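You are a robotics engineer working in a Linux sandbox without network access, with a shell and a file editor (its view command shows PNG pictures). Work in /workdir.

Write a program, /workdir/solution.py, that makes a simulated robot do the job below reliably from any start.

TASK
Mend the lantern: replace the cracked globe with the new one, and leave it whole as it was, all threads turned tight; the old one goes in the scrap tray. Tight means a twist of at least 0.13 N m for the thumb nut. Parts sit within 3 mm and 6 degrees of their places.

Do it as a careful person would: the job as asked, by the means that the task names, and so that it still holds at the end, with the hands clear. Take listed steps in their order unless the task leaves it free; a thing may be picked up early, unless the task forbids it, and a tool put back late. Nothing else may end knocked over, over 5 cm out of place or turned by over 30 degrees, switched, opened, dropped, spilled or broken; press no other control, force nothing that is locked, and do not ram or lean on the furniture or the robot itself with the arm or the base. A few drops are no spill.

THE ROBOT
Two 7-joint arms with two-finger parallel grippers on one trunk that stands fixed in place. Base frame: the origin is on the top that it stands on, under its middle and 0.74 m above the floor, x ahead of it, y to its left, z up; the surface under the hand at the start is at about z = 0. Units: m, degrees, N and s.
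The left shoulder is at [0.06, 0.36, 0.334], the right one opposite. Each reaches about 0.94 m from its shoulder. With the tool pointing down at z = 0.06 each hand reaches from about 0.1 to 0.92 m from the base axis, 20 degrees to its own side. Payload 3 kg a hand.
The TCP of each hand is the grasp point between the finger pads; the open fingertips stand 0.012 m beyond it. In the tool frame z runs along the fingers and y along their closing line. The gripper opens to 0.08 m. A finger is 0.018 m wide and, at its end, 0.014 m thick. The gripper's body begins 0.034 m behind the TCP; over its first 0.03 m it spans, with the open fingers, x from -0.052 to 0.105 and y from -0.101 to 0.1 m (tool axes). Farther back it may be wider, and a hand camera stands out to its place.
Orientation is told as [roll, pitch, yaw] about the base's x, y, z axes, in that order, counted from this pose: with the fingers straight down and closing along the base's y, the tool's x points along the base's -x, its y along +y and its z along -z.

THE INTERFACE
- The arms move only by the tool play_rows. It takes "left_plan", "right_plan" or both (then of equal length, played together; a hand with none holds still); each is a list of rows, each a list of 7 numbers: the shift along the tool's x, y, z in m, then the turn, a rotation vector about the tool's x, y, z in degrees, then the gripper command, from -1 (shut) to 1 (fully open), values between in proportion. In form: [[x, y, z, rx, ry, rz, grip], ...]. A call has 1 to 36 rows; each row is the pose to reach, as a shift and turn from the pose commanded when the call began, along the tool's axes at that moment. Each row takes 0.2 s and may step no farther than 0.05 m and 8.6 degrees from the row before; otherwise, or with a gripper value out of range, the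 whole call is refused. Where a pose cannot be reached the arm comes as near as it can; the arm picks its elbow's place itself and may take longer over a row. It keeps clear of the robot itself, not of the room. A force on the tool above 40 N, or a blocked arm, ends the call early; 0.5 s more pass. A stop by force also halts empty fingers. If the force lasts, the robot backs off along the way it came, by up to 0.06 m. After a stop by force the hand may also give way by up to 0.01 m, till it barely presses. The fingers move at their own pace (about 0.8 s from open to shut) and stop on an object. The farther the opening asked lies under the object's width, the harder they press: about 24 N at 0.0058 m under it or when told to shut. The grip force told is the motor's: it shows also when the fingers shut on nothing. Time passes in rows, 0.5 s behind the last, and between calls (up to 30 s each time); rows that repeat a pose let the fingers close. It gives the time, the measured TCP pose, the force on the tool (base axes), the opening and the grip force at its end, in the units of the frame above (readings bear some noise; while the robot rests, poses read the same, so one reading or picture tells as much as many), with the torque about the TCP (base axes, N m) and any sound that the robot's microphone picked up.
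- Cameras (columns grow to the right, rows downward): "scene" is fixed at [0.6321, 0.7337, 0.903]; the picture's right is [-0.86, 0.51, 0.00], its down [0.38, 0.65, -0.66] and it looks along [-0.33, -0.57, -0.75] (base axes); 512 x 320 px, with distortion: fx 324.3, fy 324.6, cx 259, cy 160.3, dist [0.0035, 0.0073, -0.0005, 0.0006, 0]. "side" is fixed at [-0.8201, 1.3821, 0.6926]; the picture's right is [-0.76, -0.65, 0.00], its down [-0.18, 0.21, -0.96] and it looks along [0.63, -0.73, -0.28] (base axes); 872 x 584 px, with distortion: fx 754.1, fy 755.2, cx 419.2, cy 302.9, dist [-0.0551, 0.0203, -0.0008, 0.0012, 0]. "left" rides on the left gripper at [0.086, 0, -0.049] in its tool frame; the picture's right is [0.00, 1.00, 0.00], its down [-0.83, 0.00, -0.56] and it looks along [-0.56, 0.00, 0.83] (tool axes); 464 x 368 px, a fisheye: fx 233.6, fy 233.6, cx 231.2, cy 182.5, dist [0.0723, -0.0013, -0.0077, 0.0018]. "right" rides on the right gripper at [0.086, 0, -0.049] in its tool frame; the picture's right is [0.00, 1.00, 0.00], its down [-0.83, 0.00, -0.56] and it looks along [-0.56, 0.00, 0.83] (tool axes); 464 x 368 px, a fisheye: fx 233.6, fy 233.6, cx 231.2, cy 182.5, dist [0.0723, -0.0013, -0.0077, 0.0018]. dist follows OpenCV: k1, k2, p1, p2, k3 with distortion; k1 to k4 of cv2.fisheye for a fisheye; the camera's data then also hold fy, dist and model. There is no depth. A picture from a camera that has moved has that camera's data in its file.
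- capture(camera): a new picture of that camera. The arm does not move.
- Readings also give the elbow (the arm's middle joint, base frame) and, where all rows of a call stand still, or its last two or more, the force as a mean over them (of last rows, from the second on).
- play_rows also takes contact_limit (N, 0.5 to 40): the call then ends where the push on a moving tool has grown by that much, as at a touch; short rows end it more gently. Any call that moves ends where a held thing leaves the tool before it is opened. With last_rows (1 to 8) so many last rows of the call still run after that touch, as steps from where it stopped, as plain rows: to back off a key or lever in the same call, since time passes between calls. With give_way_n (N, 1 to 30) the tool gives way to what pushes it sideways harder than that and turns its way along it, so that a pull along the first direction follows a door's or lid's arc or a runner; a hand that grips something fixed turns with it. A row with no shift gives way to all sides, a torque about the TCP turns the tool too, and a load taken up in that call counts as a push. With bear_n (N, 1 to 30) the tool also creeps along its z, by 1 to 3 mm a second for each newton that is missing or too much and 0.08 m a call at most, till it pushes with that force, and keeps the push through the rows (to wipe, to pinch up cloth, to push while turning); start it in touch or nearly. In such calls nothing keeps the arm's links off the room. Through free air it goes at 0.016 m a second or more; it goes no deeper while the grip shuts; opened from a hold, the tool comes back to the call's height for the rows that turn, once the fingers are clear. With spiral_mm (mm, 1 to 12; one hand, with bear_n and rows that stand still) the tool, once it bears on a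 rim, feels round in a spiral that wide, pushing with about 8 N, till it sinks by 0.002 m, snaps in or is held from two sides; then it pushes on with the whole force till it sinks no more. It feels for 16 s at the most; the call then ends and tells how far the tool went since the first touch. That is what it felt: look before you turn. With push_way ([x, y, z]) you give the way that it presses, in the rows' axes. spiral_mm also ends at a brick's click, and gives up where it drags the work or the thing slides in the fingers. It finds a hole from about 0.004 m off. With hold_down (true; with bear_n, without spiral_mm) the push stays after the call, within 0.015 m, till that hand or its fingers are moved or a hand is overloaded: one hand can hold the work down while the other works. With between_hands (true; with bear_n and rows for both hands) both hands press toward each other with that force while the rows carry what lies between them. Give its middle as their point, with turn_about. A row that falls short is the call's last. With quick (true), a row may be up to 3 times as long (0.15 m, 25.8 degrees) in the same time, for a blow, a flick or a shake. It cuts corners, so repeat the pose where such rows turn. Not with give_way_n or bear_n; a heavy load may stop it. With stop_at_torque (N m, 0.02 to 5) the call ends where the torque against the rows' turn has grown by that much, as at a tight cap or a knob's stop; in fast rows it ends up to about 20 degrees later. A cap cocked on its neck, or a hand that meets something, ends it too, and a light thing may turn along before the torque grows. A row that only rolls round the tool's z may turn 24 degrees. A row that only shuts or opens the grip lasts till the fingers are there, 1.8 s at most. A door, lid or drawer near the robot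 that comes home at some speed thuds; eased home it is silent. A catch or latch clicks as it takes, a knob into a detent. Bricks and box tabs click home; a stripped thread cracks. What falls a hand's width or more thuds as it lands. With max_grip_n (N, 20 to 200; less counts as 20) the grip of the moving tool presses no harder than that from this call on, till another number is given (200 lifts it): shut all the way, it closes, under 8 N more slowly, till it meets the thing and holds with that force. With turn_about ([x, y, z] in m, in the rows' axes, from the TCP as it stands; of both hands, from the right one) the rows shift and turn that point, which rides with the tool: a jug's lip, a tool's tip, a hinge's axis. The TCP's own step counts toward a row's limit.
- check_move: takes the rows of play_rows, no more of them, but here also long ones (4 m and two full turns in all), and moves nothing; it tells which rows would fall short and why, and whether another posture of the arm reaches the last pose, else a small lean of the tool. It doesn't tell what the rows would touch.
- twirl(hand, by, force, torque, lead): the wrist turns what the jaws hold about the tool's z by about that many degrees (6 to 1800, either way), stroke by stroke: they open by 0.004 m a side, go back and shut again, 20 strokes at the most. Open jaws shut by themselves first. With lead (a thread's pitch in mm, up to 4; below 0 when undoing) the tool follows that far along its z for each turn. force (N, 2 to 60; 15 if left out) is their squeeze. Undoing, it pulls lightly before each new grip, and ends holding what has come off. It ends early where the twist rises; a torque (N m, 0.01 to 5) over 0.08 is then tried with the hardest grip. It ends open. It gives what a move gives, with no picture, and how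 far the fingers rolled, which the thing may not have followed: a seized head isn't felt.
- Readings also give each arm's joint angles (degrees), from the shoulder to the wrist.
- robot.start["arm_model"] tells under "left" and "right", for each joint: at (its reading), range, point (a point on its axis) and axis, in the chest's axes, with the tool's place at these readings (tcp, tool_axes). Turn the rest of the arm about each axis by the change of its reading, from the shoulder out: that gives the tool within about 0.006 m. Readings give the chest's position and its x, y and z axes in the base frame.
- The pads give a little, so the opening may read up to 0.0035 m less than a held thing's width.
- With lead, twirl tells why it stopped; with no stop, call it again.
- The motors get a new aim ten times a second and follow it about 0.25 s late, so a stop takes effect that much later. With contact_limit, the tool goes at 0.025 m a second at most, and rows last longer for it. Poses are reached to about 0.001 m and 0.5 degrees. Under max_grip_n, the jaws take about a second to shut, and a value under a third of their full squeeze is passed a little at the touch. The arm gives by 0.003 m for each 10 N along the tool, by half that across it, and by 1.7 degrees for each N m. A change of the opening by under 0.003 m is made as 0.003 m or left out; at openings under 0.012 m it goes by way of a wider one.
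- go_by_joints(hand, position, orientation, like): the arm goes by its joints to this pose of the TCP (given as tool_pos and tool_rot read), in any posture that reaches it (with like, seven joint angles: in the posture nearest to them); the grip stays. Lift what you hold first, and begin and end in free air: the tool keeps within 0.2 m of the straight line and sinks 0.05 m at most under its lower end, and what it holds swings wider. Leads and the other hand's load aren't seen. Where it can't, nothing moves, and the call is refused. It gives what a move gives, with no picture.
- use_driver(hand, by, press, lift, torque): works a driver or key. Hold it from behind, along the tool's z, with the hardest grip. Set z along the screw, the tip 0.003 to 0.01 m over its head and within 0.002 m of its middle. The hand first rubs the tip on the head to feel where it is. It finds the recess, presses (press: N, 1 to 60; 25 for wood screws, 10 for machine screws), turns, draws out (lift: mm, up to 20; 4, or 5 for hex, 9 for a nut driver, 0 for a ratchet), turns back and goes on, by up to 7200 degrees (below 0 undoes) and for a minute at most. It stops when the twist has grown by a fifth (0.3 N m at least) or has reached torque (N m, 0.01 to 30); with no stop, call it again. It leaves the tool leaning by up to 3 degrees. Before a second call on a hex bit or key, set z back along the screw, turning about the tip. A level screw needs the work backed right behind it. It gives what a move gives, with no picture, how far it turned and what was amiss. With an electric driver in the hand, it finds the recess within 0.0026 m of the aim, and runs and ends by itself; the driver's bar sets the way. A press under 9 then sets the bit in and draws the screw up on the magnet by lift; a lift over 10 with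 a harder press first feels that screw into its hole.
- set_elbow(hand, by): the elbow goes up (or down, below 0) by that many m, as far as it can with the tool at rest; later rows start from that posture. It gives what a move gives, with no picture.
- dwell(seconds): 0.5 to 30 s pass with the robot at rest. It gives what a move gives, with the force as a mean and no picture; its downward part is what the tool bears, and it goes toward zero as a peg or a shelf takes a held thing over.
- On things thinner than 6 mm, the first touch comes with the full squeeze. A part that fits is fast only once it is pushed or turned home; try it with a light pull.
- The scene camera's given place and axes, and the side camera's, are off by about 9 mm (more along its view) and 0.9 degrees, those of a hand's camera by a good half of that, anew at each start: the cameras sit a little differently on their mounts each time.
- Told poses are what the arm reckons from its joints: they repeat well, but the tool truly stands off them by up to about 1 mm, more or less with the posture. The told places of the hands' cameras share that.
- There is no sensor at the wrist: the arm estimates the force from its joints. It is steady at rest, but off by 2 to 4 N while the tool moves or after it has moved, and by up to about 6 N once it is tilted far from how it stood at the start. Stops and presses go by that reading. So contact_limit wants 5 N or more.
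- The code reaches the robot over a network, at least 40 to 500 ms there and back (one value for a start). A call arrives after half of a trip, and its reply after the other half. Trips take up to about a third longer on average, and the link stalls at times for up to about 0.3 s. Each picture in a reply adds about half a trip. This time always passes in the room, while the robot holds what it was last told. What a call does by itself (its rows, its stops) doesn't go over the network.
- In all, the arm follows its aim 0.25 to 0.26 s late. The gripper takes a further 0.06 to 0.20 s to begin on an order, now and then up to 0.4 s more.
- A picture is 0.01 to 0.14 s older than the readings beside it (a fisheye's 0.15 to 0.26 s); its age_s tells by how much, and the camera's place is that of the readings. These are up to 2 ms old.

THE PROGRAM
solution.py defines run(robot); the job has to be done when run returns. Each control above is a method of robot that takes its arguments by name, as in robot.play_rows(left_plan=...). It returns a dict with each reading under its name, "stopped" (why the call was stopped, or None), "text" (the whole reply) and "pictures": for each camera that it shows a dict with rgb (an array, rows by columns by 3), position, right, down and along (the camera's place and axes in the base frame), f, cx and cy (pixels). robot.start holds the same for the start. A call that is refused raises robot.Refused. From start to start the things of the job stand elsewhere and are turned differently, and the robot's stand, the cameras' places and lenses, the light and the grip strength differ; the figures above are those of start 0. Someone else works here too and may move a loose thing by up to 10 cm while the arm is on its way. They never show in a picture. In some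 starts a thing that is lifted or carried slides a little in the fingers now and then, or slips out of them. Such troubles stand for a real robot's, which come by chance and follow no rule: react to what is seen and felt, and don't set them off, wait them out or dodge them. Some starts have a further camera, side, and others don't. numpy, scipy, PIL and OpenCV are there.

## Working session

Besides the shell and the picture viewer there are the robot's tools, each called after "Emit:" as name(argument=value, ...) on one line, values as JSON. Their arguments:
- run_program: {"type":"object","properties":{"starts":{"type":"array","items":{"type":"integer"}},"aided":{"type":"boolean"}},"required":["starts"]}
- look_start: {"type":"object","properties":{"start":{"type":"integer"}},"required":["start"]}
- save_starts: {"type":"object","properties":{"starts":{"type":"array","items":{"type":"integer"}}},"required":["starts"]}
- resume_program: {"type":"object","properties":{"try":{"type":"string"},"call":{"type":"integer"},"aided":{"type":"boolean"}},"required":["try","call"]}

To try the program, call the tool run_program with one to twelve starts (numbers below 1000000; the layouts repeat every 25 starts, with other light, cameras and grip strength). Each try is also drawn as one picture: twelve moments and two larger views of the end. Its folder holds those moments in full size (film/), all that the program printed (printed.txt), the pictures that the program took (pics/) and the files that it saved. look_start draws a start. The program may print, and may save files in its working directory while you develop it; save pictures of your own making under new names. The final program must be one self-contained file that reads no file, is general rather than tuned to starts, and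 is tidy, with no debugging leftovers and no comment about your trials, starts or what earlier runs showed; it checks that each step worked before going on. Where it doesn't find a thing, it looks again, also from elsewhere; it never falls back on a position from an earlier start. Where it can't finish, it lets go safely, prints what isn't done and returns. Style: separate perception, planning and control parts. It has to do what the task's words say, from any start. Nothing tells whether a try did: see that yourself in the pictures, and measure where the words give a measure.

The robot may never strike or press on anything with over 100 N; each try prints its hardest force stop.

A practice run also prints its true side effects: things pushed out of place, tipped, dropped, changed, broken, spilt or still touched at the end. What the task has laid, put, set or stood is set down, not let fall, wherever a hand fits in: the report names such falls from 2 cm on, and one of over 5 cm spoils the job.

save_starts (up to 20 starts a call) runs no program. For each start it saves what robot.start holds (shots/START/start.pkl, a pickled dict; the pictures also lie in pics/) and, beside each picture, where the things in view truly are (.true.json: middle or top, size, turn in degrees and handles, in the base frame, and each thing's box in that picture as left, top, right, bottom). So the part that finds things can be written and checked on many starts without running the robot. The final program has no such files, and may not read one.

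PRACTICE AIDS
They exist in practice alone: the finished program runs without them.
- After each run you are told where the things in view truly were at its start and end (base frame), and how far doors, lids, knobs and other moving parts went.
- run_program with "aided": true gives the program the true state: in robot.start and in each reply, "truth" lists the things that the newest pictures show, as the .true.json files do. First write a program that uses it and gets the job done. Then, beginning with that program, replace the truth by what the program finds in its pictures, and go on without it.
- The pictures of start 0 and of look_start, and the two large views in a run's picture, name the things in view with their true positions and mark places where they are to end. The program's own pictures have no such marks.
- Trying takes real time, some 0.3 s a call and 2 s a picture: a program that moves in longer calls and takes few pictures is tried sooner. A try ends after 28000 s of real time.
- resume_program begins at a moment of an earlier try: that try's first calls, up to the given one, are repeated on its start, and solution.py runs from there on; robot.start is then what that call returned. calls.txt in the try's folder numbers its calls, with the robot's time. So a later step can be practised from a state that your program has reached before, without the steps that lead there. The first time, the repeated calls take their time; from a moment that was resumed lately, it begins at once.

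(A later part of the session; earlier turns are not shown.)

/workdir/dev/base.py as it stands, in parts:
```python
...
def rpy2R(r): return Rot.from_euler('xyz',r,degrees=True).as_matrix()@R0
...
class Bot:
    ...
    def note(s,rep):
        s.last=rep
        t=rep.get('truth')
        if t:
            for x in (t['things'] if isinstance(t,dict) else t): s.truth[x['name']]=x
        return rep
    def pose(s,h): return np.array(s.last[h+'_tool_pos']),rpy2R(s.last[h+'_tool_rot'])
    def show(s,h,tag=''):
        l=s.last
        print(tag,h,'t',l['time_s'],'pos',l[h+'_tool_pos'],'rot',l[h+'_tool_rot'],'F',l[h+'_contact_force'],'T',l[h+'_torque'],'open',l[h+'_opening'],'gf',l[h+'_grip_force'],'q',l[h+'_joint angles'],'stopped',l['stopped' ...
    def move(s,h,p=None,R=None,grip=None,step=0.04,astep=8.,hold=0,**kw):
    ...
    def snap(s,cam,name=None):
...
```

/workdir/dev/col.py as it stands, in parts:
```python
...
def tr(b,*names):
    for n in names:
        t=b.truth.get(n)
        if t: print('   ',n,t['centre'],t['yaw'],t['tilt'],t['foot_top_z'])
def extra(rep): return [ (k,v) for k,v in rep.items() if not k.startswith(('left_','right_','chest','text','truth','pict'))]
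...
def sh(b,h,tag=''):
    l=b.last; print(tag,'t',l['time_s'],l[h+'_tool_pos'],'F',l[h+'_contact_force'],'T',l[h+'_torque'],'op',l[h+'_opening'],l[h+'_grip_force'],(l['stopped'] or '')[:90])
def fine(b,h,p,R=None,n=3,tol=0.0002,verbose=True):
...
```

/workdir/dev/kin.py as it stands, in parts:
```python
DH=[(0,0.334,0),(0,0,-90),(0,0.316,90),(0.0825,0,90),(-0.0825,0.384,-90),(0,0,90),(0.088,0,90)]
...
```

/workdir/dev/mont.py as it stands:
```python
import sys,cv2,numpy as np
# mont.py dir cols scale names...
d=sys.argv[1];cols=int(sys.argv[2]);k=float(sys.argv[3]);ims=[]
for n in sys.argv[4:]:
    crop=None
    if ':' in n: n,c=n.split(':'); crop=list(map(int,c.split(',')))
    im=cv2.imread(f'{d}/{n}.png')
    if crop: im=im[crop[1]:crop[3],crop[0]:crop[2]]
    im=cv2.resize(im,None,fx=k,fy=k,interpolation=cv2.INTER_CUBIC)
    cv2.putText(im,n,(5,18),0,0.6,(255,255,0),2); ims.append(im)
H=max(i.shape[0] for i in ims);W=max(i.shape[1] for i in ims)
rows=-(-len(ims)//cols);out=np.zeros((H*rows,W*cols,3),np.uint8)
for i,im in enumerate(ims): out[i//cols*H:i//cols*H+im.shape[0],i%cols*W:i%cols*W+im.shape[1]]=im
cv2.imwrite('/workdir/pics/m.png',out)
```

View /workdir/pics/m.png

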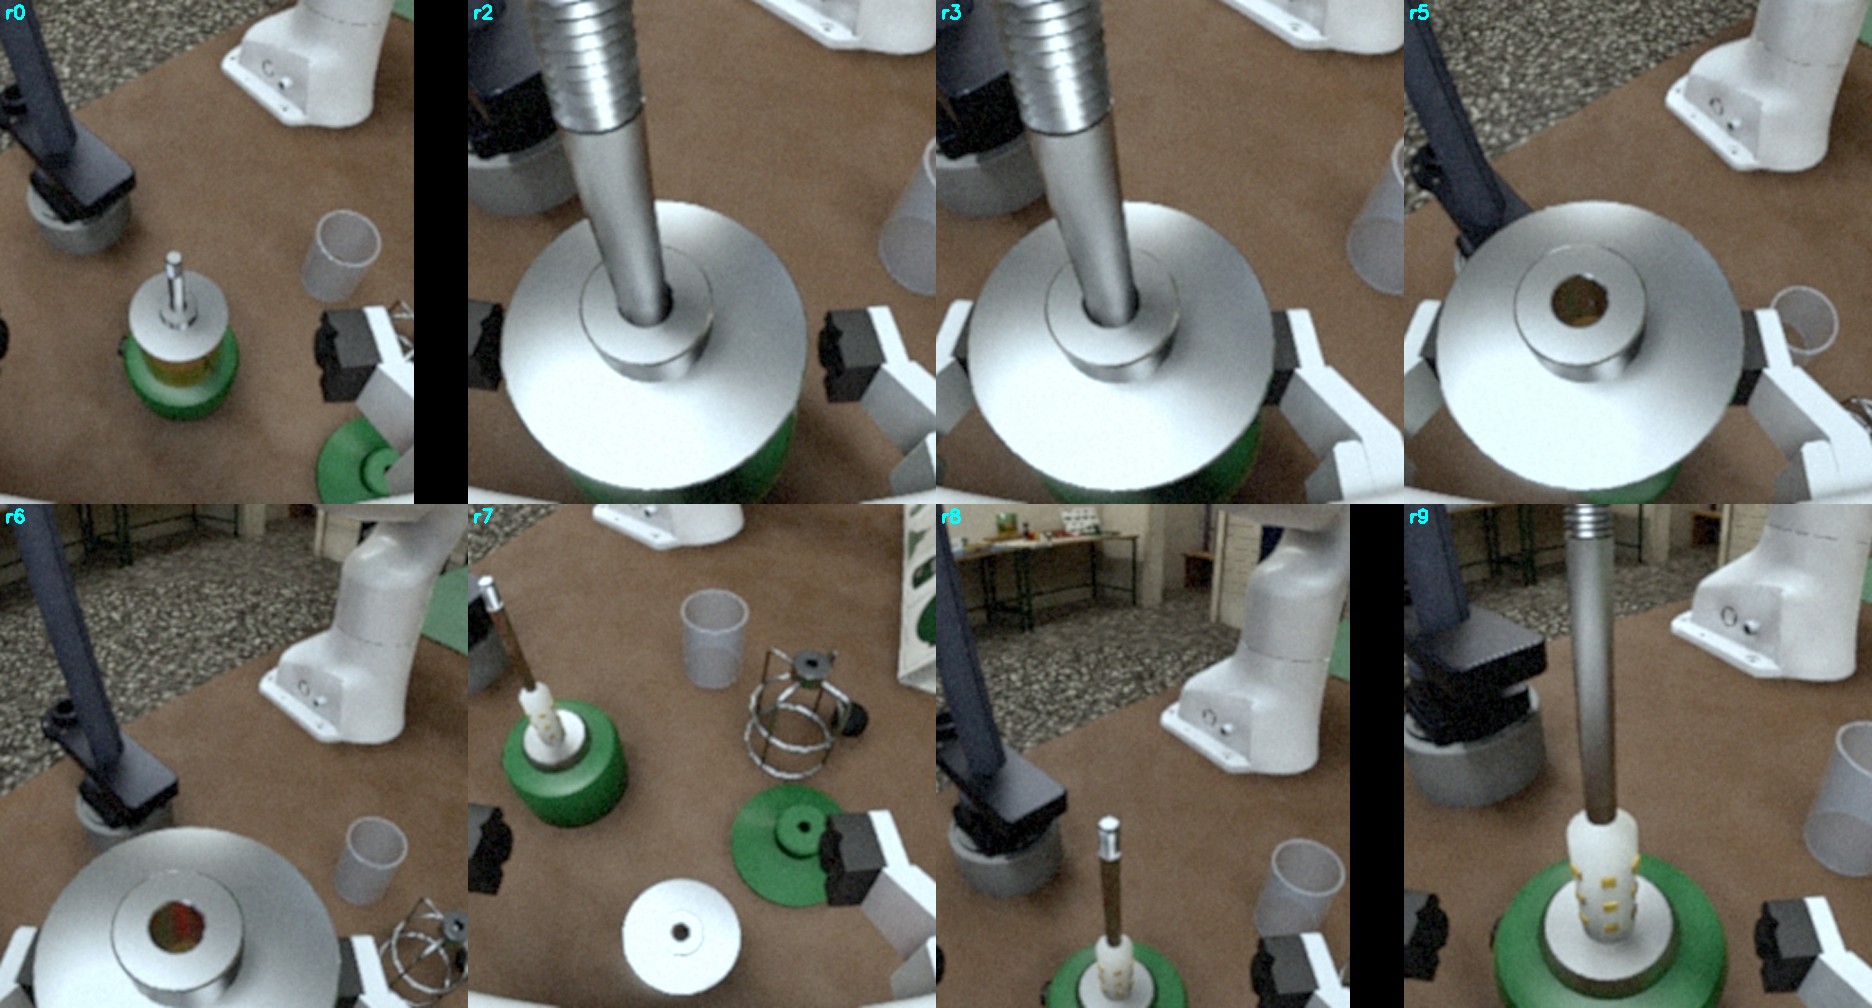

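```bash
cd /workdir/dev; cat > e9.py <<'E'
def run(robot):
    b=Bot(robot)
    h='left'; o='right'
    L=np.array([0.1883,-0.037])
    b.grip[h]=-1
    p,R=b.cmd[h]
    b.move(h,p+[0,0,0.03],step=0.01,max_grip_n=20)
    R=rpy2R([0,0,-40])
    b.move(h,p+[0,0,0.03],R)
    fine(b,h,p+[0.002,0.001,0.008])
    rep=b.note(robot.play_rows(left_plan=[[0,0,0,0,0,0,-1]]*5,bear_n=6,spiral_mm=5))
    b.cmd[h]=b.pose(h); print(extra(rep)); sh(b,h); b.snap(h); tr(b,'thumb nut','lantern base')
    for k in range(5):
        rep=b.note(robot.twirl(hand=h,by=1080,force=20,lead=1.25,torque=0.2))
        print(extra(rep))
        b.cmd[h]=b.pose(h); b.show(h)
        b.snap(h,f'b{k}'); tr(b,'thumb nut','lantern base','lantern hood')
        if rep['stopped']: break
    print(rep['text'])
E
cat base.py kin.py col.py e9.py > ../solution.py
```

```text
(no output)
```

Emit:
resume_program(try="runs/005_start0", call=15, aided=true)

```text
start 0: the program ran to its end; ended at 400 s after 14 calls; force stops 0; side effects: none; picture: runs/011_start0/film.png
truly, at the start (base frame, m): lantern base middle [0.187, -0.039, 0.095], turned -124.0 degrees; new globe middle [0.224, 0.122, 0.035], turned -163.0 degrees; lantern reflector middle [0.189, -0.037, 0.126], turned -124.0 degrees; wire guard middle [0.189, -0.037, 0.101], turned -124.0 degrees; lantern hood middle [0.189, -0.037, 0.158], turned -124.0 degrees; thumb nut middle [0.189, -0.037, 0.186], turned -124.0 degrees; cracked globe middle [0.189, -0.037, 0.087], turned -124.0 degrees; lamp scrap top [0.339, -0.261, 0.004], turned -59.0 degrees; spare globes box middle [0.6, -0.15, 0.045], turned -89.0 degrees; lamp cells box middle [0.6, -0.39, 0.035], turned -92.0 degrees
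truly, at the end (base frame, m): lantern base middle [0.185, -0.039, 0.095], turned -135.0 degrees; new globe middle [0.224, 0.122, 0.035], turned -163.0 degrees; lantern reflector middle [0.186, -0.037, 0.126], turned -135.0 degrees; wire guard middle [0.186, -0.037, 0.101], turned -135.0 degrees; lantern hood middle [0.186, -0.037, 0.158], turned -135.0 degrees; thumb nut middle [0.187, -0.037, 0.186], turned -92.0 degrees; cracked globe middle [0.186, -0.037, 0.087], turned -135.0 degrees; lamp scrap top [0.339, -0.261, 0.004], turned -59.0 degrees; scrap tray middle [0.339, -0.261, 0.018], turned -59.0 degrees; lamp cells box middle [0.6, -0.39, 0.035], turned -92.0 degrees
it sank and bears again, or is held from two sides; the comm
    thumb nut [0.188, -0.037, 0.193] -85.0 0 [0.183, 0.203]
    lantern base [0.187, -0.039, 0.095] -124.0 0 [0.0, 0.19]
[('stopped', None), ('time_s', 308.0), ('fingers rolled', 1080.0), ('strokes', 7)]
 left t 308.0 pos [0.1881, -0.037, 0.1937] rot [-0.3, -0.4, 139.3] F [-0.5, 0.5, 0.2] T [-0.09, -0.14, 0.03] open 0.0477 gf 0.2 q [54.0, -9.1, 18.7, 151.7, 4.7, 37.5, -152.1] stopped None
    thumb nut [0.188, -0.037, 0.19] -86.0 0 [0.18, 0.2]
    lantern base [0.187, -0.039, 0.095] -124.0 0 [0.0, 0.19]
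    lantern hood [0.189, -0.037, 0.158] -124.0 0 [0.14, 0.176]
[('stopped', None), ('time_s', 372.7), ('fingers rolled', 940.0), ('strokes', 6)]
 left t 372.7 pos [0.1881, -0.0369, 0.1902] rot [0.0, -0.5, 99.4] F [1.2, -0.4, -0.1] T [0.13, 0.0, -0.01] open 0.0477 gf 0.1 q [57.3, -8.4, 15.3, 151.8, 3.6, 36.9, -191.1] stopped None
    thumb nut [0.188, -0.037, 0.186] 54.0 0 [0.176, 0.196]
    lantern base [0.187, -0.039, 0.095] -124.0 0 [0.0, 0.19]
    lantern hood [0.188, -0.037, 0.158] -124.0 0 [0.14, 0.176]
[('stopped', 'the twist at the wrist rose to the torque asked for'), ('time_s', 399.3), ('fingers rolled', 123.0), ('strokes', 3)]
 left t 399.3 pos [0.1875, -0.037, 0.1894] rot [-0.5, -0.1, -166.7] F [1.6, 0.2, -0.8] T [0.06, 0.15, -0.1] open 0.0477 gf 0.1 q [48.8, -8.7, 24.1, 151.8, 6.1, 36.8, -98.9] stopped the twist at the wrist rose to the torque asked for
    thumb nut [0.187, -0.037, 0.186] -92.0 0 [0.176, 0.196]
    lantern base [0.185, -0.039, 0.095] -135.0 0 [0.0, 0.19]
    lantern hood [0.186, -0.037, 0.158] -135.0 0 [0.14, 0.176]
time_s: 399.3
left_tool_pos: [0.1875, -0.037, 0.1894]
left_tool_rot: [-0.5, -0.1, -166.7]
left_contact_force: [1.6, 0.2, -0.8]
left_mean force: [1.51, 0.23, -0.7]
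left_torque: [0.06, 0.15, -0.1]
left_opening: 0.0477
left_grip_force: 0.1
left_joint angles: [48.8, -8.7, 24.1, 151.8, 6.1, 36.8, -98.9]
left_elbow: [0.0521, 0.3181, 0.6579]
right_tool_pos: [0.5236, -0.4302, 0.4261]
right_tool_rot: [-0.1, 0.0, 0.0]
right_contact_force: [0.3, 2.0, -1.1]
right_mean force: [0.41, 2.0, -1.06]
right_torque: [-0.02, 0.14, -0.15]
right_opening: 0.08
right_grip_force: 0.0
right_joint angles: [-7.8, -16.6, -0.7, 122.7, -0.3, 73.9, -8.4]
right_elbow: [0.0489, -0.359, 0.6599]
chest position: [-0.0002, -0.0001, 0.3341]
chest axes: [[1.0, 0.0, 0.0], [0.0, 1.0, 0.0], [0.0, 0.0, 1.0]]
fingers rolled: 123.0
strokes: 3
stopped: the twist at the wrist rose to the torque asked for
```

```bash
cd /workdir/dev; tail -15 ../runs/011_start0/calls.txt; cat > e10.py <<'E'
def run(robot):
    b=Bot(robot)
    h='left'; o='right'
    b.grip[h]=0.2
    p,R=b.cmd[h]
    b.move(h,p,rpy2R([0,0,-20]),astep=20)
    b.move(h,grip=-1,max_grip_n=60); sh(b,h)
    rep=b.note(robot.play_rows(left_plan=[[0,0,0,0,0,0,-1]]*10,bear_n=20)); sh(b,h)
    for k in range(40):
        a=20 if k<2 else 5
        rep=b.note(robot.play_rows(left_plan=[[0,0,0,0,0,a*j/3,-1] for j in(1,2,3,3,3,3)],bear_n=20))
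        b.snap(h)
        print(k,rep['left_tool_pos'][2],rep['left_tool_rot'],rep['left_contact_force'],rep['left_torque'],rep['left_grip_force'],b.truth['thumb nut']['yaw'],b.truth['lantern base']['yaw'],rep['stopped'],[v for k,v in rep.items() if 'sound' in k or 'hear' in k])
    print(rep['text'][-400:])
E
cat base.py kin.py col.py e10.py > ../solution.py
```

```text
15 227.8 s twirl
16 229.1 s play_rows
17 232.7 s play_rows
18 233.8 s play_rows
19 234.7 s play_rows
20 235.7 s play_rows
21 236.6 s play_rows
22 241.3 s play_rows
23 241.5 s capture
24 308.0 s twirl
25 308.2 s capture
26 372.7 s twirl
27 372.9 s capture
28 399.3 s twirl
29 399.5 s capture
```

Emit:
resume_program(try="runs/011_start0", call=26, aided=true)

```text
start 0: the program ran to its end; ended at 430 s after 83 calls; force stops 0; side effects: lamp hood is still touched; lamp nut is still touched; picture: runs/012_start0/film.png
truly, at the start (base frame, m): lantern base middle [0.187, -0.039, 0.095], turned -124.0 degrees; new globe middle [0.224, 0.122, 0.035], turned -163.0 degrees; lantern reflector middle [0.189, -0.037, 0.126], turned -124.0 degrees; wire guard middle [0.189, -0.037, 0.101], turned -124.0 degrees; lantern hood middle [0.189, -0.037, 0.158], turned -124.0 degrees; thumb nut middle [0.189, -0.037, 0.186], turned -124.0 degrees; cracked globe middle [0.189, -0.037, 0.087], turned -124.0 degrees; lamp scrap top [0.339, -0.261, 0.004], turned -59.0 degrees; spare globes box middle [0.6, -0.15, 0.045], turned -89.0 degrees; lamp cells box middle [0.6, -0.39, 0.035], turned -92.0 degrees
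truly, at the end (base frame, m): lantern base middle [0.171, -0.038, 0.099], turned -120.0 degrees; new globe middle [0.224, 0.122, 0.035], turned -163.0 degrees; lantern reflector middle [0.169, -0.036, 0.129], turned -119.0 degrees; wire guard middle [0.171, -0.036, 0.105], turned -125.0 degrees; lantern hood middle [0.165, -0.036, 0.162], turned -126.0 degrees; thumb nut middle [0.163, -0.037, 0.19], turned 51.0 degrees; cracked globe middle [0.173, -0.036, 0.091], turned -119.0 degrees; lamp scrap top [0.339, -0.261, 0.004], turned -59.0 degrees; scrap tray middle [0.339, -0.261, 0.018], turned -59.0 degrees; lamp cells box middle [0.6, -0.39, 0.035], turned -92.0 degrees
 -0.25, -0.07] 23.7 51.0 -125.0 None []
18 0.1923 [-0.9, -0.6, 22.7] [8.5, -2.1, 20.1] [-0.16, -0.24, -0.02] 23.5 50.0 -125.0 None []
19 0.1924 [-1.1, -0.7, 22.5] [7.9, -2.9, 19.7] [-0.22, -0.2, -0.06] 23.9 50.0 -124.0 None []
20 0.1923 [-1.1, -0.7, 22.5] [7.4, -2.9, 19.7] [-0.23, -0.18, -0.1] 23.9 50.0 -124.0 None []
21 0.1923 [-1.1, -0.7, 22.5] [7.6, -3.1, 17.3] [-0.37, -0.19, -0.02] 23.7 50.0 -123.0 None []
22 0.1923 [-1.1, -0.7, 22.5] [7.4, -2.8, 17.5] [-0.32, -0.16, -0.02] 24.1 50.0 -122.0 None []
23 0.1923 [-1.0, -0.7, 22.5] [7.3, -2.5, 17.6] [-0.31, -0.16, -0.02] 23.8 50.0 -122.0 None []
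24 0.1923 [-0.9, -0.7, 22.5] [7.1, -2.4, 17.8] [-0.25, -0.16, -0.02] 24.3 50.0 -122.0 None []
25 0.1923 [-0.8, -0.7, 22.5] [7.1, -2.2, 17.6] [-0.22, -0.14, -0.02] 24.1 50.0 -121.0 None []
26 0.1923 [-0.8, -0.7, 22.5] [7.2, -2.0, 18.0] [-0.21, -0.1, -0.01] 23.7 50.0 -121.0 None []
27 0.1923 [-0.7, -0.7, 22.5] [6.8, -1.9, 17.9] [-0.19, -0.11, -0.02] 24.0 50.0 -121.0 None []
28 0.1922 [-0.6, -0.7, 22.4] [6.7, -1.6, 17.9] [-0.12, -0.13, -0.03] 23.8 50.0 -121.0 None []
29 0.1922 [-0.6, -0.7, 22.4] [6.8, -1.5, 18.0] [-0.09, -0.05, -0.03] 23.7 50.0 -121.0 None []
30 0.1922 [-0.5, -0.7, 22.4] [7.0, -1.5, 17.9] [-0.1, -0.05, -0.02] 24.0 50.0 -120.0 None []
31 0.1922 [-0.5, -0.6, 22.4] [6.7, -1.4, 17.9] [-0.07, -0.06, -0.03] 23.5 50.0 -120.0 None []
32 0.1924 [-0.5, -0.6, 22.4] [6.7, -1.2, 17.9] [-0.05, -0.04, -0.03] 24.5 50.0 -120.0 None []
33 0.1924 [-0.5, -0.6, 22.4] [6.7, -1.2, 18.0] [-0.1, -0.07, -0.03] 24.1 50.0 -120.0 None []
34 0.1924 [-0.5, -0.6, 22.4] [6.7, -1.0, 18.0] [-0.05, -0.04, -0.04] 23.9 50.0 -120.0 None []
35 0.1924 [-0.4, -0.6, 22.4] [6.5, -1.2, 17.9] [-0.02, -0.06, -0.03] 23.9 51.0 -120.0 None []
36 0.1924 [-0.4, -0.6, 22.4] [6.7, -1.1, 18.1] [-0.02, -0.02, -0.04] 23.7 51.0 -120.0 None []
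37 0.1924 [-0.4, -0.6, 22.4] [6.7, -0.8, 17.8] [-0.05, 0.0, -0.04] 23.9 51.0 -120.0 None []
38 0.1924 [-0.4, -0.6, 22.4] [6.5, -0.9, 17.9] [-0.02, -0.04, -0.04] 24.2 51.0 -120.0 None []
39 0.1924 [-0.4, -0.6, 22.4] [6.5, -1.0, 17.7] [-0.02, 0.0, -0.04] 24.2 51.0 -120.0 None []
, 0.0]
right_contact_force: [-0.6, 0.6, -2.1]
right_torque: [0.09, -0.06, 0.02]
right_opening: 0.08
right_grip_force: 0.0
right_joint angles: [-7.8, -16.6, -0.7, 122.7, -0.3, 73.9, -8.4]
right_elbow: [0.0489, -0.359, 0.6599]
left joints allow a turn about the tool's z of: [0.0, -330.0]
chest position: [-0.0002, -0.0001, 0.3341]
chest axes: [[1.0, 0.0, 0.0001], [0.0, 1.0, 0.0], [-0.0001, 0.0, 1.0]]
```

```bash
cd /workdir; head -22 runs/012_start0/printed.txt
```

```text
 t 378.5 [0.1867, -0.0373, 0.1909] F [1.2, -3.2, -1.1] T [0.2, 0.06, -0.09] op 0.0314 23.8 
 t 381.2 [0.1864, -0.0378, 0.1884] F [1.7, -2.6, 19.8] T [0.21, 0.04, 0.03] op 0.0314 24.0 
0 0.1884 [0.0, -0.1, 26.4] [3.0, 0.1, 18.3] [0.2, 0.04, 0.03] 24.2 54.0 -124.0 None []
1 0.1888 [-0.3, -0.2, 26.1] [7.8, -0.1, 18.6] [0.23, 0.05, 0.07] 24.2 53.0 -124.0 None []
2 0.1888 [-0.2, -0.2, 25.8] [8.3, -0.4, 18.3] [0.09, -0.02, 0.14] 24.0 53.0 -124.0 None []
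3 0.1889 [-0.3, -0.3, 25.7] [8.3, 0.0, 18.8] [0.06, -0.02, 0.03] 23.5 53.0 -124.0 None []
4 0.1895 [-0.5, -0.3, 25.4] [8.5, -0.9, 18.7] [0.06, -0.15, 0.0] 24.2 52.0 -124.0 None []
5 0.1896 [-0.6, -0.3, 25.4] [8.5, -0.8, 18.0] [0.02, -0.28, 0.09] 24.1 52.0 -124.0 None []
6 0.1899 [-0.6, -0.6, 25.1] [8.2, -0.3, 20.1] [0.12, -0.25, 0.11] 23.7 52.0 -124.0 None []
7 0.19 [-0.7, -0.6, 24.8] [9.2, -1.1, 19.8] [-0.02, -0.18, -0.01] 24.4 52.0 -125.0 None []
8 0.1901 [-0.9, -0.6, 24.8] [9.3, -1.9, 20.2] [-0.05, -0.26, 0.02] 24.1 52.0 -125.0 None []
9 0.1904 [-0.9, -0.6, 24.6] [9.8, -1.2, 20.3] [-0.05, -0.22, -0.01] 24.0 52.0 -125.0 None []
10 0.1909 [-0.7, -0.3, 24.1] [9.5, -2.6, 19.6] [-0.01, 0.1, 0.09] 23.7 53.0 -126.0 None []
11 0.191 [-0.7, -0.3, 24.2] [9.2, -2.1, 19.6] [0.03, 0.03, 0.03] 24.5 53.0 -126.0 None []
12 0.1913 [-0.8, -0.4, 23.8] [9.0, -2.8, 19.1] [-0.04, 0.01, 0.04] 23.9 52.0 -126.0 None []
13 0.1916 [-0.8, -0.5, 23.5] [8.9, -2.2, 20.1] [0.03, -0.07, -0.01] 23.7 52.0 -126.0 None []
14 0.1913 [-0.9, -0.6, 23.5] [8.9, -2.3, 19.2] [-0.09, -0.16, -0.01] 24.0 52.0 -126.0 None []
15 0.1917 [-0.9, -0.7, 23.2] [8.5, -1.7, 20.3] [-0.09, -0.26, -0.03] 23.8 51.0 -126.0 None []
16 0.1918 [-0.9, -0.7, 23.2] [8.7, -2.0, 20.0] [-0.01, -0.25, -0.01] 24.0 51.0 -125.0 None []
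17 0.1918 [-0.9, -0.8, 23.2] [8.8, -1.6, 19.8] [-0.13, -0.25, -0.07] 23.7 51.0 -125.0 None []
18 0.1923 [-0.9, -0.6, 22.7] [8.5, -2.1, 20.1] [-0.16, -0.24, -0.02] 23.5 50.0 -125.0 None []
19 0.1924 [-1.1, -0.7, 22.5] [7.9, -2.9, 19.7] [-0.22, -0.2, -0.06] 23.9 50.0 -124.0 None []
```

```bash
cd /workdir/dev; cat > e10.py <<'E'
def run(robot):
    b=Bot(robot)
    h='left'; o='right'
    b.grip[h]=0.2
    p,R=b.cmd[h]
    b.move(h,p,rpy2R([0,0,230]),astep=20)
    b.move(h,p,rpy2R([0,0,350]),astep=20); b.show(h)
    b.move(h,grip=-1,max_grip_n=200); sh(b,h)
    rep=b.note(robot.play_rows(left_plan=[[0,0,0,0,0,0,-1]]*10,bear_n=15)); sh(b,h)
    for k in range(32):
        a=20 if k<3 else 6
        rep=b.note(robot.play_rows(left_plan=[[0,0,0,0,0,a*j/3,-1] for j in(1,2,3,3,3,3)],bear_n=15))
        b.snap(h)
        print(k,rep['left_tool_pos'],rep['left_tool_rot'][2],rep['left_contact_force'][2],rep['left_torque'][2],b.truth['thumb nut']['yaw'],b.truth['lantern base']['yaw'],rep['stopped'] or '',[v for k,v in rep.items() if 'sound' in k or 'hear' in k] or '')
E
cat base.py kin.py col.py e10.py > ../solution.py
```

```text
(no output)
```

Emit:
resume_program(try="runs/011_start0", call=26, aided=true)

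```text
start 0: the program ran to its end; ended at 452 s after 68 calls; force stops 0; side effects: lamp hood is still touched; lamp nut is still touched; picture: runs/013_start0/film.png
truly, at the start (base frame, m): lantern base middle [0.187, -0.039, 0.095], turned -124.0 degrees; new globe middle [0.224, 0.122, 0.035], turned -163.0 degrees; lantern reflector middle [0.189, -0.037, 0.126], turned -124.0 degrees; wire guard middle [0.189, -0.037, 0.101], turned -124.0 degrees; lantern hood middle [0.189, -0.037, 0.158], turned -124.0 degrees; thumb nut middle [0.189, -0.037, 0.186], turned -124.0 degrees; cracked globe middle [0.189, -0.037, 0.087], turned -124.0 degrees; lamp scrap top [0.339, -0.261, 0.004], turned -59.0 degrees; spare globes box middle [0.6, -0.15, 0.045], turned -89.0 degrees; lamp cells box middle [0.6, -0.39, 0.035], turned -92.0 degrees
truly, at the end (base frame, m): lantern base middle [0.189, -0.044, 0.095], turned -136.0 degrees; new globe middle [0.224, 0.122, 0.035], turned -163.0 degrees; lantern reflector middle [0.192, -0.042, 0.125], turned -136.0 degrees; wire guard middle [0.191, -0.042, 0.1], turned -142.0 degrees; lantern hood middle [0.192, -0.042, 0.158], turned 175.0 degrees; thumb nut middle [0.192, -0.042, 0.186], turned -167.0 degrees; cracked globe middle [0.192, -0.042, 0.087], turned -137.0 degrees; lamp scrap top [0.339, -0.261, 0.004], turned -59.0 degrees; scrap tray middle [0.339, -0.261, 0.018], turned -59.0 degrees; lamp cells box middle [0.6, -0.39, 0.035], turned -92.0 degrees; spare globes box middle [0.6, -0.15, 0.045], turned -89.0 degrees
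 left t 376.6 pos [0.1878, -0.0364, 0.1898] rot [0.1, 0.0, -9.7] F [0.8, -0.1, -1.3] T [0.06, 0.05, -0.02] open 0.0477 gf 0.0 q [31.9, -11.0, 41.7, 152.0, 12.1, 36.9, 53.6] stopped None
 t 377.9 [0.1876, -0.0368, 0.1909] F [3.0, 2.0, -0.3] T [-0.08, 0.0, -0.04] op 0.0314 23.9 
 t 380.6 [0.1878, -0.0371, 0.1893] F [0.2, 6.2, 14.5] T [-0.02, -0.06, 0.03] op 0.0314 24.2 
0 [0.1879, -0.0369, 0.1889] -30.1 13.1 -0.07 35.0 -124.0  
1 [0.188, -0.0374, 0.1885] -50.1 14.9 0.13 16.0 -124.0  
2 [0.1881, -0.0373, 0.1884] -69.9 14.3 0.06 -4.0 -124.0  
3 [0.1882, -0.0375, 0.1884] -75.9 17.0 0.14 -10.0 -124.0  
4 [0.1881, -0.0374, 0.1884] -81.8 14.5 0.03 -16.0 -124.0  
5 [0.1882, -0.0375, 0.1884] -88.0 15.4 -0.14 -22.0 -124.0  
6 [0.1897, -0.0424, 0.1944] -94.0 11.6 -0.09 -25.0 -125.0  
7 [0.1893, -0.0407, 0.1884] -99.8 16.7 -0.15 -30.0 -125.0  
8 [0.1889, -0.0405, 0.1884] -106.0 15.9 -0.08 -36.0 -125.0  
9 [0.1885, -0.0402, 0.1883] -111.9 14.7 -0.04 -41.0 -125.0  
10 [0.1882, -0.04, 0.1883] -117.7 15.3 0.08 -46.0 -125.0  
11 [0.1879, -0.0399, 0.1883] -123.8 14.8 -0.26 -51.0 -125.0  
12 [0.1876, -0.0397, 0.1883] -130.0 15.5 0.16 -57.0 -125.0  
13 [0.1874, -0.0394, 0.1883] -136.0 15.2 0.02 -62.0 -125.0  
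14 [0.1873, -0.0391, 0.1884] -141.9 13.7 0.09 -68.0 -125.0  
15 [0.1872, -0.039, 0.1884] -147.9 17.4 0.01 -74.0 -124.0  
16 [0.1872, -0.0387, 0.1884] -153.9 12.2 0.14 -80.0 -125.0  
17 [0.1871, -0.038, 0.1884] -159.8 14.5 0.05 -86.0 -125.0  
18 [0.1872, -0.0376, 0.1884] -165.6 15.0 0.1 -91.0 -125.0  
19 [0.1875, -0.0373, 0.1883] -171.6 16.0 0.05 -97.0 -126.0  
20 [0.1876, -0.037, 0.1883] -177.7 15.7 0.12 -103.0 -126.0  
21 [0.1887, -0.0379, 0.1883] 176.3 16.9 0.14 -109.0 -129.0  
22 [0.1889, -0.0384, 0.1883] 170.1 15.7 0.0 -115.0 -130.0  
23 [0.1889, -0.0381, 0.1883] 164.3 14.0 0.04 -120.0 -130.0  
24 [0.189, -0.0379, 0.1882] 158.5 16.0 0.07 -126.0 -131.0  
25 [0.1889, -0.0384, 0.1882] 152.4 14.0 0.23 -132.0 -132.0  
26 [0.1891, -0.0381, 0.1882] 146.6 14.2 0.08 -137.0 -132.0  
27 [0.1893, -0.0382, 0.1882] 140.6 14.3 -0.02 -143.0 -133.0  
28 [0.1897, -0.0384, 0.1882] 134.5 14.0 0.2 -149.0 -134.0  
29 [0.1887, -0.0389, 0.1882] 128.3 15.0 -0.04 -155.0 -136.0  
30 [0.189, -0.0387, 0.1881] 122.6 14.8 0.12 -161.0 -136.0  
31 [0.1896, -0.0385, 0.1879] 116.5 15.3 0.15 -167.0 -136.0
```

```bash
cd /workdir/dev; cat > e10.py <<'E'
def run(robot):
    b=Bot(robot)
    h='left'; o='right'
    b.grip[h]=0.2
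    p,R=b.cmd[h]; p=np.array([0.1882,-0.037,0.192])
    b.move(h,p,rpy2R([0,0,230]),astep=20)
    b.move(h,p,rpy2R([0,0,390]),astep=20)
    def steps(n,a,g):
        T=[]
        for k in range(n):
            rep=b.note(robot.play_rows(left_plan=[[0,0,0,0,0,a,g]])); T.append(rep['left_torque'][2])
        return np.array(T)
    T=steps(15,2,0.2); print('free',T.mean().round(3),T.std().round(3),T)
    T=[b.note(robot.dwell(seconds=0.5))['left_torque'][2] for k in range(8)]; print('rest',T); print(b.last['text'][:400])
    b.cmd[h]=b.pose(h)
    b.move(h,p,rpy2R([0,0,390]),astep=20)
    b.move(h,grip=-1,max_grip_n=200); sh(b,h)
    for k in range(14):
        T=steps(12,1.8,-1)
        b.snap(h); rep=b.last
        n,l=b.truth['thumb nut']['yaw'],b.truth['lantern base']['yaw']
        print(k,rep['left_tool_pos'],rep['left_tool_rot'][2],rep['left_contact_force'],'T',T.mean().round(3),T.std().round(3),'nut',n,'base',l,'rel',(n-l+180)%360-180,rep['stopped'] or '')
E
cat base.py kin.py col.py e10.py > ../solution.py
```

```text
(no output)
```

Emit:
resume_program(try="runs/011_start0", call=26, aided=true)

```text
start 0: the program ran to its end; ended at 564 s after 209 calls; force stops 0; side effects: lamp nut is still touched; picture: runs/014_start0/film.png
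truly, at the start (base frame, m): lantern base middle [0.187, -0.039, 0.095], turned -124.0 degrees; new globe middle [0.224, 0.122, 0.035], turned -163.0 degrees; lantern reflector middle [0.189, -0.037, 0.126], turned -124.0 degrees; wire guard middle [0.189, -0.037, 0.101], turned -124.0 degrees; lantern hood middle [0.189, -0.037, 0.158], turned -124.0 degrees; thumb nut middle [0.189, -0.037, 0.186], turned -124.0 degrees; cracked globe middle [0.189, -0.037, 0.087], turned -124.0 degrees; lamp scrap top [0.339, -0.261, 0.004], turned -59.0 degrees; spare globes box middle [0.6, -0.15, 0.045], turned -89.0 degrees; lamp cells box middle [0.6, -0.39, 0.035], turned -92.0 degrees
truly, at the end (base frame, m): lantern base middle [0.191, -0.035, 0.095], turned 35.0 degrees; new globe middle [0.224, 0.122, 0.035], turned -163.0 degrees; lantern reflector middle [0.189, -0.037, 0.126], turned 35.0 degrees; wire guard middle [0.189, -0.037, 0.101], turned 35.0 degrees; lantern hood middle [0.19, -0.037, 0.158], turned 35.0 degrees; thumb nut middle [0.189, -0.037, 0.186], turned 104.0 degrees; cracked globe middle [0.189, -0.037, 0.087], turned 35.0 degrees; lamp scrap top [0.339, -0.261, 0.004], turned -59.0 degrees; scrap tray middle [0.339, -0.261, 0.018], turned -59.0 degrees; lamp cells box middle [0.6, -0.39, 0.035], turned -92.0 degrees
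free -0.036 0.076 [-0.04 -0.01  0.03  0.03 -0.08 -0.02 -0.07  0.03  0.09  0.03 -0.03 -0.01
 -0.17 -0.17 -0.15]
rest [-0.15, -0.15, -0.15, -0.15, -0.16, -0.16, -0.15, -0.16]
time_s: 400.6
left_tool_pos: [0.1878, -0.0369, 0.1921]
left_tool_rot: [0.0, 0.0, 0.1]
left_contact_force: [1.1, -0.9, -2.3]
left_mean force: [1.13, -0.85, -2.3]
left_torque: [0.11, 0.16, -0.16]
left_opening: 0.0477
left_grip_force: 0.1
left_joint angles: [30.4, -11.6, 43.3, 151.8, 13.1, 37.4, 62.8]
left_elbow: [0.0271, 0.3131, 0.656]
right_tool_pos: [0.5236, -0.4303, 0.4261]
right_tool_rot: [-0.1,
 t 403.1 [0.1882, -0.037, 0.1918] F [0.7, 1.1, -0.9] T [0.11, 0.17, -0.06] op 0.0314 23.8 
0 [0.1885, -0.0365, 0.1916] 8.4 [1.3, 0.0, -1.4] T 0.032 0.054 nut 32.0 base -127.0 rel 159.0 
1 [0.1881, -0.0374, 0.1918] -13.4 [2.7, 1.3, -1.5] T -0.023 0.051 nut 10.0 base -135.0 rel 145.0 
2 [0.1888, -0.0367, 0.192] -34.9 [0.4, 2.4, -1.4] T -0.023 0.06 nut -12.0 base -140.0 rel 128.0 
3 [0.1884, -0.0368, 0.1916] -56.4 [0.8, 1.3, -1.9] T -0.01 0.081 nut -34.0 base -143.0 rel 109.0 
4 [0.1883, -0.0369, 0.1915] -77.9 [0.5, 0.5, -5.5] T -0.032 0.074 nut -55.0 base -156.0 rel 101.0 
5 [0.1885, -0.037, 0.1917] -99.6 [0.6, 1.3, -2.9] T -0.123 0.076 nut -77.0 base -178.0 rel 101.0 
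6 [0.1883, -0.0366, 0.1917] -121.3 [1.3, 0.4, -4.7] T -0.078 0.047 nut -99.0 base 168.0 rel 93.0 
7 [0.1885, -0.0363, 0.1917] -143.0 [1.6, -0.9, -5.5] T 0.042 0.105 nut -121.0 base 150.0 rel 89.0 
8 [0.188, -0.0367, 0.1914] -164.5 [0.1, -0.4, -6.0] T 0.001 0.117 nut -143.0 base 131.0 rel 86.0 
9 [0.1879, -0.0371, 0.1915] 173.9 [0.5, 0.3, -5.7] T -0.017 0.074 nut -166.0 base 110.0 rel 84.0 
10 [0.1883, -0.0368, 0.1915] 152.5 [1.0, -0.6, -4.3] T -0.131 0.069 nut 172.0 base 89.0 rel 83.0 
11 [0.1881, -0.0373, 0.1917] 130.9 [1.1, -0.3, -5.8] T -0.065 0.065 nut 149.0 base 73.0 rel 76.0 
12 [0.1889, -0.0367, 0.1916] 109.1 [1.7, 0.4, -3.8] T 0.042 0.143 nut 126.0 base 52.0 rel 74.0 
13 [0.1885, -0.0366, 0.1916] 87.5 [1.4, 0.0, -4.7] T -0.078 0.063 nut 104.0 base 35.0 rel 69.0
```

```bash
cd /workdir
cd dev; cat > e10.py <<'E'
def run(robot):
    b=Bot(robot)
    h='left'; o='right'
    b.grip[h]=0.2
    p,R=b.cmd[h]; p=np.array([0.1882,-0.037,0.193])
    b.move(h,p,rpy2R([0,0,230]),astep=20)
    def steps(n,a,g):
        T=[]
        for k in range(n):
            rep=b.note(robot.play_rows(left_plan=[[0,0,0.00125*a/360,0,0,a,g]])); T.append(rep['left_torque'][2])
            if extra(rep)[3:]: print(extra(rep))
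        return np.array(T)
    b.move(h,p,rpy2R([0,0,390]),astep=20)
    for g in(0.2,0.6,0.2,0.6): b.move(h,grip=g); sh(b,h)
    b.move(h,grip=0.2)
    for j in range(2):
        b.move(h,grip=-1,max_grip_n=200); sh(b,h)
        b.move(h,b.cmd[h][0]-[0,0,0.008],step=0.002); sh(b,h)
        for k in range(10):
            T=steps(10,3,-1)
            b.snap(h); rep=b.last
            n,l=b.truth['thumb nut']['yaw'],b.truth['lantern base']['yaw']
            print(k,rep['left_tool_pos'],rep['left_tool_rot'][2],rep['left_contact_force'],'T',T.mean().round(3),T.std().round(3),'nut',n,'base',l,'rel',(n-l+180)%360-180,b.truth['lantern hood']['yaw'],rep['stopped'] or '')
        steps(1,0,-1)
        rep=b.note(robot.play_rows(left_plan=[[0,0,-0.004,0,0,0,-1],[0,0,-0.008,0,0,0,-1],[0,0,-0.008,0,0,0,0.2]])); b.grip[h]=0.2
        b.cmd[h]=b.pose(h); sh(b,h)
        b.move(h,p,rpy2R([0,0,230]),astep=20); b.move(h,p,rpy2R([0,0,390]),astep=20)
E
cat base.py kin.py col.py e10.py > ../solution.py
```

```text
(no output)
```

Emit:
resume_program(try="runs/011_start0", call=26, aided=true)

```text
start 0: the program ran to its end; ended at 594 s after 239 calls; force stops 1, the hardest at 65 N; side effects: none; picture: runs/015_start0/film.png
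truly, at the start (base frame, m): lantern base middle [0.187, -0.039, 0.095], turned -124.0 degrees; new globe middle [0.224, 0.122, 0.035], turned -163.0 degrees; lantern reflector middle [0.189, -0.037, 0.126], turned -124.0 degrees; wire guard middle [0.189, -0.037, 0.101], turned -124.0 degrees; lantern hood middle [0.189, -0.037, 0.158], turned -124.0 degrees; thumb nut middle [0.189, -0.037, 0.186], turned -124.0 degrees; cracked globe middle [0.189, -0.037, 0.087], turned -124.0 degrees; lamp scrap top [0.339, -0.261, 0.004], turned -59.0 degrees; spare globes box middle [0.6, -0.15, 0.045], turned -89.0 degrees; lamp cells box middle [0.6, -0.39, 0.035], turned -92.0 degrees
truly, at the end (base frame, m): lantern base middle [0.19, -0.042, 0.095], turned 62.0 degrees; new globe middle [0.224, 0.122, 0.035], turned -163.0 degrees; lantern reflector middle [0.189, -0.045, 0.125], turned 59.0 degrees; wire guard middle [0.189, -0.045, 0.1], turned 33.0 degrees; lantern hood middle [0.189, -0.045, 0.158], turned 35.0 degrees; thumb nut middle [0.189, -0.044, 0.186], turned -11.0 degrees; cracked globe middle [0.189, -0.045, 0.087], turned 59.0 degrees; lamp scrap top [0.339, -0.261, 0.004], turned -59.0 degrees; scrap tray middle [0.339, -0.261, 0.018], turned -59.0 degrees; lamp cells box middle [0.6, -0.39, 0.035], turned -92.0 degrees
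 a turn about the tool's z of", [50.0, -310.0]), ('stops so far', '1, the hardest at 65 N')]
[('stopped', None), ('time_s', 575.5), ("left joints allow a turn about the tool's z of", [40.0, -320.0]), ('stops so far', '1, the hardest at 65 N')]
[('stopped', None), ('time_s', 576.4), ("left joints allow a turn about the tool's z of", [40.0, -320.0]), ('stops so far', '1, the hardest at 65 N')]
[('stopped', None), ('time_s', 577.3), ("left joints allow a turn about the tool's z of", [40.0, -320.0]), ('stops so far', '1, the hardest at 65 N')]
8 [0.1883, -0.0374, 0.1878] 120.3 [-1.2, -3.0, 7.1] T 0.188 0.056 nut 18.0 base 87.0 rel -69.0 63.0 
[('stopped', None), ('time_s', 578.5), ("left joints allow a turn about the tool's z of", [30.0, -330.0]), ('stops so far', '1, the hardest at 65 N')]
[('stopped', None), ('time_s', 579.4), ("left joints allow a turn about the tool's z of", [30.0, -330.0]), ('stops so far', '1, the hardest at 65 N')]
[('stopped', None), ('time_s', 580.3), ("left joints allow a turn about the tool's z of", [30.0, -330.0]), ('stops so far', '1, the hardest at 65 N')]
[('stopped', None), ('time_s', 581.2), ("left joints allow a turn about the tool's z of", [20.0, -330.0]), ('stops so far', '1, the hardest at 65 N')]
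[('stopped', None), ('time_s', 582.1), ("left joints allow a turn about the tool's z of", [20.0, -340.0]), ('stops so far', '1, the hardest at 65 N')]
[('stopped', None), ('time_s', 583.0), ("left joints allow a turn about the tool's z of", [20.0, -340.0]), ('stops so far', '1, the hardest at 65 N')]
[('stopped', None), ('time_s', 583.9), ("left joints allow a turn about the tool's z of", [20.0, -340.0]), ('stops so far', '1, the hardest at 65 N')]
[('stopped', None), ('time_s', 584.8), ("left joints allow a turn about the tool's z of", [10.0, -350.0]), ('stops so far', '1, the hardest at 65 N')]
[('stopped', None), ('time_s', 585.7), ("left joints allow a turn about the tool's z of", [10.0, -350.0]), ('stops so far', '1, the hardest at 65 N')]
[('stopped', None), ('time_s', 586.6), ("left joints allow a turn about the tool's z of", [10.0, -350.0]), ('stops so far', '1, the hardest at 65 N')]
9 [0.1889, -0.0375, 0.1879] 90.6 [1.8, -1.3, 7.1] T 0.233 0.09 nut -10.0 base 63.0 rel -73.0 36.0 
[('stopped', None), ('time_s', 587.8), ("left joints allow a turn about the tool's z of", [10.0, -350.0]), ('stops so far', '1, the hardest at 65 N')]
 t 589.5 [0.1885, -0.0371, 0.1929] F [1.1, -1.3, -1.4] T [0.07, -0.01, -0.05] op 0.0477 0.2
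```

```bash
cd /workdir; grep -v "^\[('stopped', None)" runs/015_start0/printed.txt | cut -c1-230
```

```text
 t 378.2 [0.1883, -0.037, 0.1929] F [1.3, 1.3, -1.4] T [-0.04, 0.11, 0.01] op 0.0477 0.1 
 t 379.3 [0.1883, -0.037, 0.1928] F [1.5, 1.5, -1.6] T [-0.04, 0.13, 0.01] op 0.0637 0.0 
 t 380.7 [0.1883, -0.037, 0.1928] F [1.3, 1.4, -1.6] T [-0.03, 0.11, 0.01] op 0.0477 0.2 
 t 381.8 [0.1883, -0.037, 0.1928] F [1.4, 1.5, -1.6] T [-0.05, 0.12, 0.01] op 0.0637 0.1 
 t 384.9 [0.1882, -0.0368, 0.1926] F [0.7, 2.4, -1.5] T [-0.11, 0.04, 0.01] op 0.0314 23.6 
 t 386.7 [0.1881, -0.0372, 0.1925] F [0.4, 8.3, 17.0] T [-0.02, 0.14, 0.0] op 0.0314 24.2 
0 [0.1884, -0.0373, 0.1906] 0.1 [-1.5, 4.8, 12.8] T -0.069 0.128 nut 21.0 base -124.0 rel 145.0 -124.0 
1 [0.1882, -0.0375, 0.1899] -30.1 [2.0, 3.1, 12.8] T -0.083 0.082 nut -11.0 base -124.0 rel 113.0 -124.0 
2 [0.1882, -0.0377, 0.1896] -59.9 [2.0, 2.3, 9.9] T 0.014 0.102 nut -42.0 base -124.0 rel 82.0 -124.0 
3 [0.1885, -0.0382, 0.189] -89.7 [-0.9, 0.2, 8.4] T -0.061 0.089 nut -69.0 base -125.0 rel 56.0 -124.0 
4 [0.1877, -0.0377, 0.1884] -120.1 [0.4, -2.0, 5.0] T 0.032 0.063 nut -68.0 base -128.0 rel 60.0 -128.0 
[('stopped', 'stopped in row 1 (left hand): the force on the tool passed its limit at 65 N (the readings are from after the stop); the commanded pose is now the measured one'), ('time_s', 438.6), ("left joints allow a turn about t
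5 [0.1882, -0.0394, 0.1892] -147.4 [0.6, -0.7, 1.8] T -0.037 0.092 nut -67.0 base -134.0 rel 67.0 -131.0 
6 [0.1877, -0.0378, 0.1889] -177.2 [0.8, 0.7, 3.6] T 0.114 0.136 nut -96.0 base -135.0 rel 39.0 -133.0 
7 [0.1885, -0.0383, 0.1886] 152.4 [1.0, -0.6, -0.1] T 0.021 0.079 nut -69.0 base -143.0 rel 74.0 -142.0 
8 [0.1881, -0.0391, 0.1885] 122.6 [2.1, 0.2, 0.8] T -0.099 0.084 nut -86.0 base -147.0 rel 61.0 -145.0 
9 [0.188, -0.0378, 0.1884] 92.8 [1.5, 0.8, -0.5] T 0.075 0.051 nut -116.0 base -149.0 rel 33.0 -148.0 
 t 484.0 [0.188, -0.0382, 0.1968] F [1.4, -1.1, -1.5] T [0.19, 0.18, -0.04] op 0.0483 0.0 
 t 490.3 [0.1883, -0.0375, 0.1928] F [1.6, -1.7, -0.4] T [-0.12, -0.09, 0.09] op 0.0314 23.9 
 t 492.0 [0.1891, -0.0385, 0.1906] F [-0.8, 1.6, 17.6] T [0.03, 0.04, 0.04] op 0.0317 24.0 
0 [0.189, -0.0386, 0.1883] 0.3 [0.3, -2.9, 9.1] T 0.107 0.09 nut -136.0 base -150.0 rel 14.0 -150.0 
1 [0.1883, -0.0381, 0.188] -29.8 [-2.2, 0.1, 10.5] T 0.221 0.096 nut -165.0 base -153.0 rel -12.0 -156.0 
2 [0.1886, -0.0373, 0.1878] -59.5 [-1.2, 2.9, 9.8] T 0.215 0.113 nut 166.0 base -158.0 rel -36.0 -164.0 
3 [0.1885, -0.0372, 0.1881] -89.6 [0.5, -0.4, 6.9] T 0.265 0.069 nut 137.0 base -178.0 rel -45.0 172.0 
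4 [0.1891, -0.0375, 0.1881] -119.7 [1.9, 0.0, 8.2] T 0.244 0.088 nut 108.0 base 159.0 rel -51.0 146.0 
5 [0.1884, -0.0371, 0.1881] -149.6 [-1.6, 2.7, 8.8] T 0.287 0.092 nut 80.0 base 138.0 rel -58.0 122.0 
6 [0.1887, -0.0367, 0.1879] -179.4 [-0.3, 0.8, 8.8] T 0.3 0.1 nut 53.0 base 116.0 rel -63.0 97.0 
7 [0.1891, -0.0369, 0.1879] 150.5 [2.3, 3.3, 10.3] T 0.242 0.07 nut 36.0 base 103.0 rel -67.0 81.0 
8 [0.1883, -0.0374, 0.1878] 120.3 [-1.2, -3.0, 7.1] T 0.188 0.056 nut 18.0 base 87.0 rel -69.0 63.0 
9 [0.1889, -0.0375, 0.1879] 90.6 [1.8, -1.3, 7.1] T 0.233 0.09 nut -10.0 base 63.0 rel -73.0 36.0 
 t 589.5 [0.1885, -0.0371, 0.1929] F [1.1, -1.3, -1.4] T [0.07, -0.01, -0.05] op 0.0477 0.2 
```

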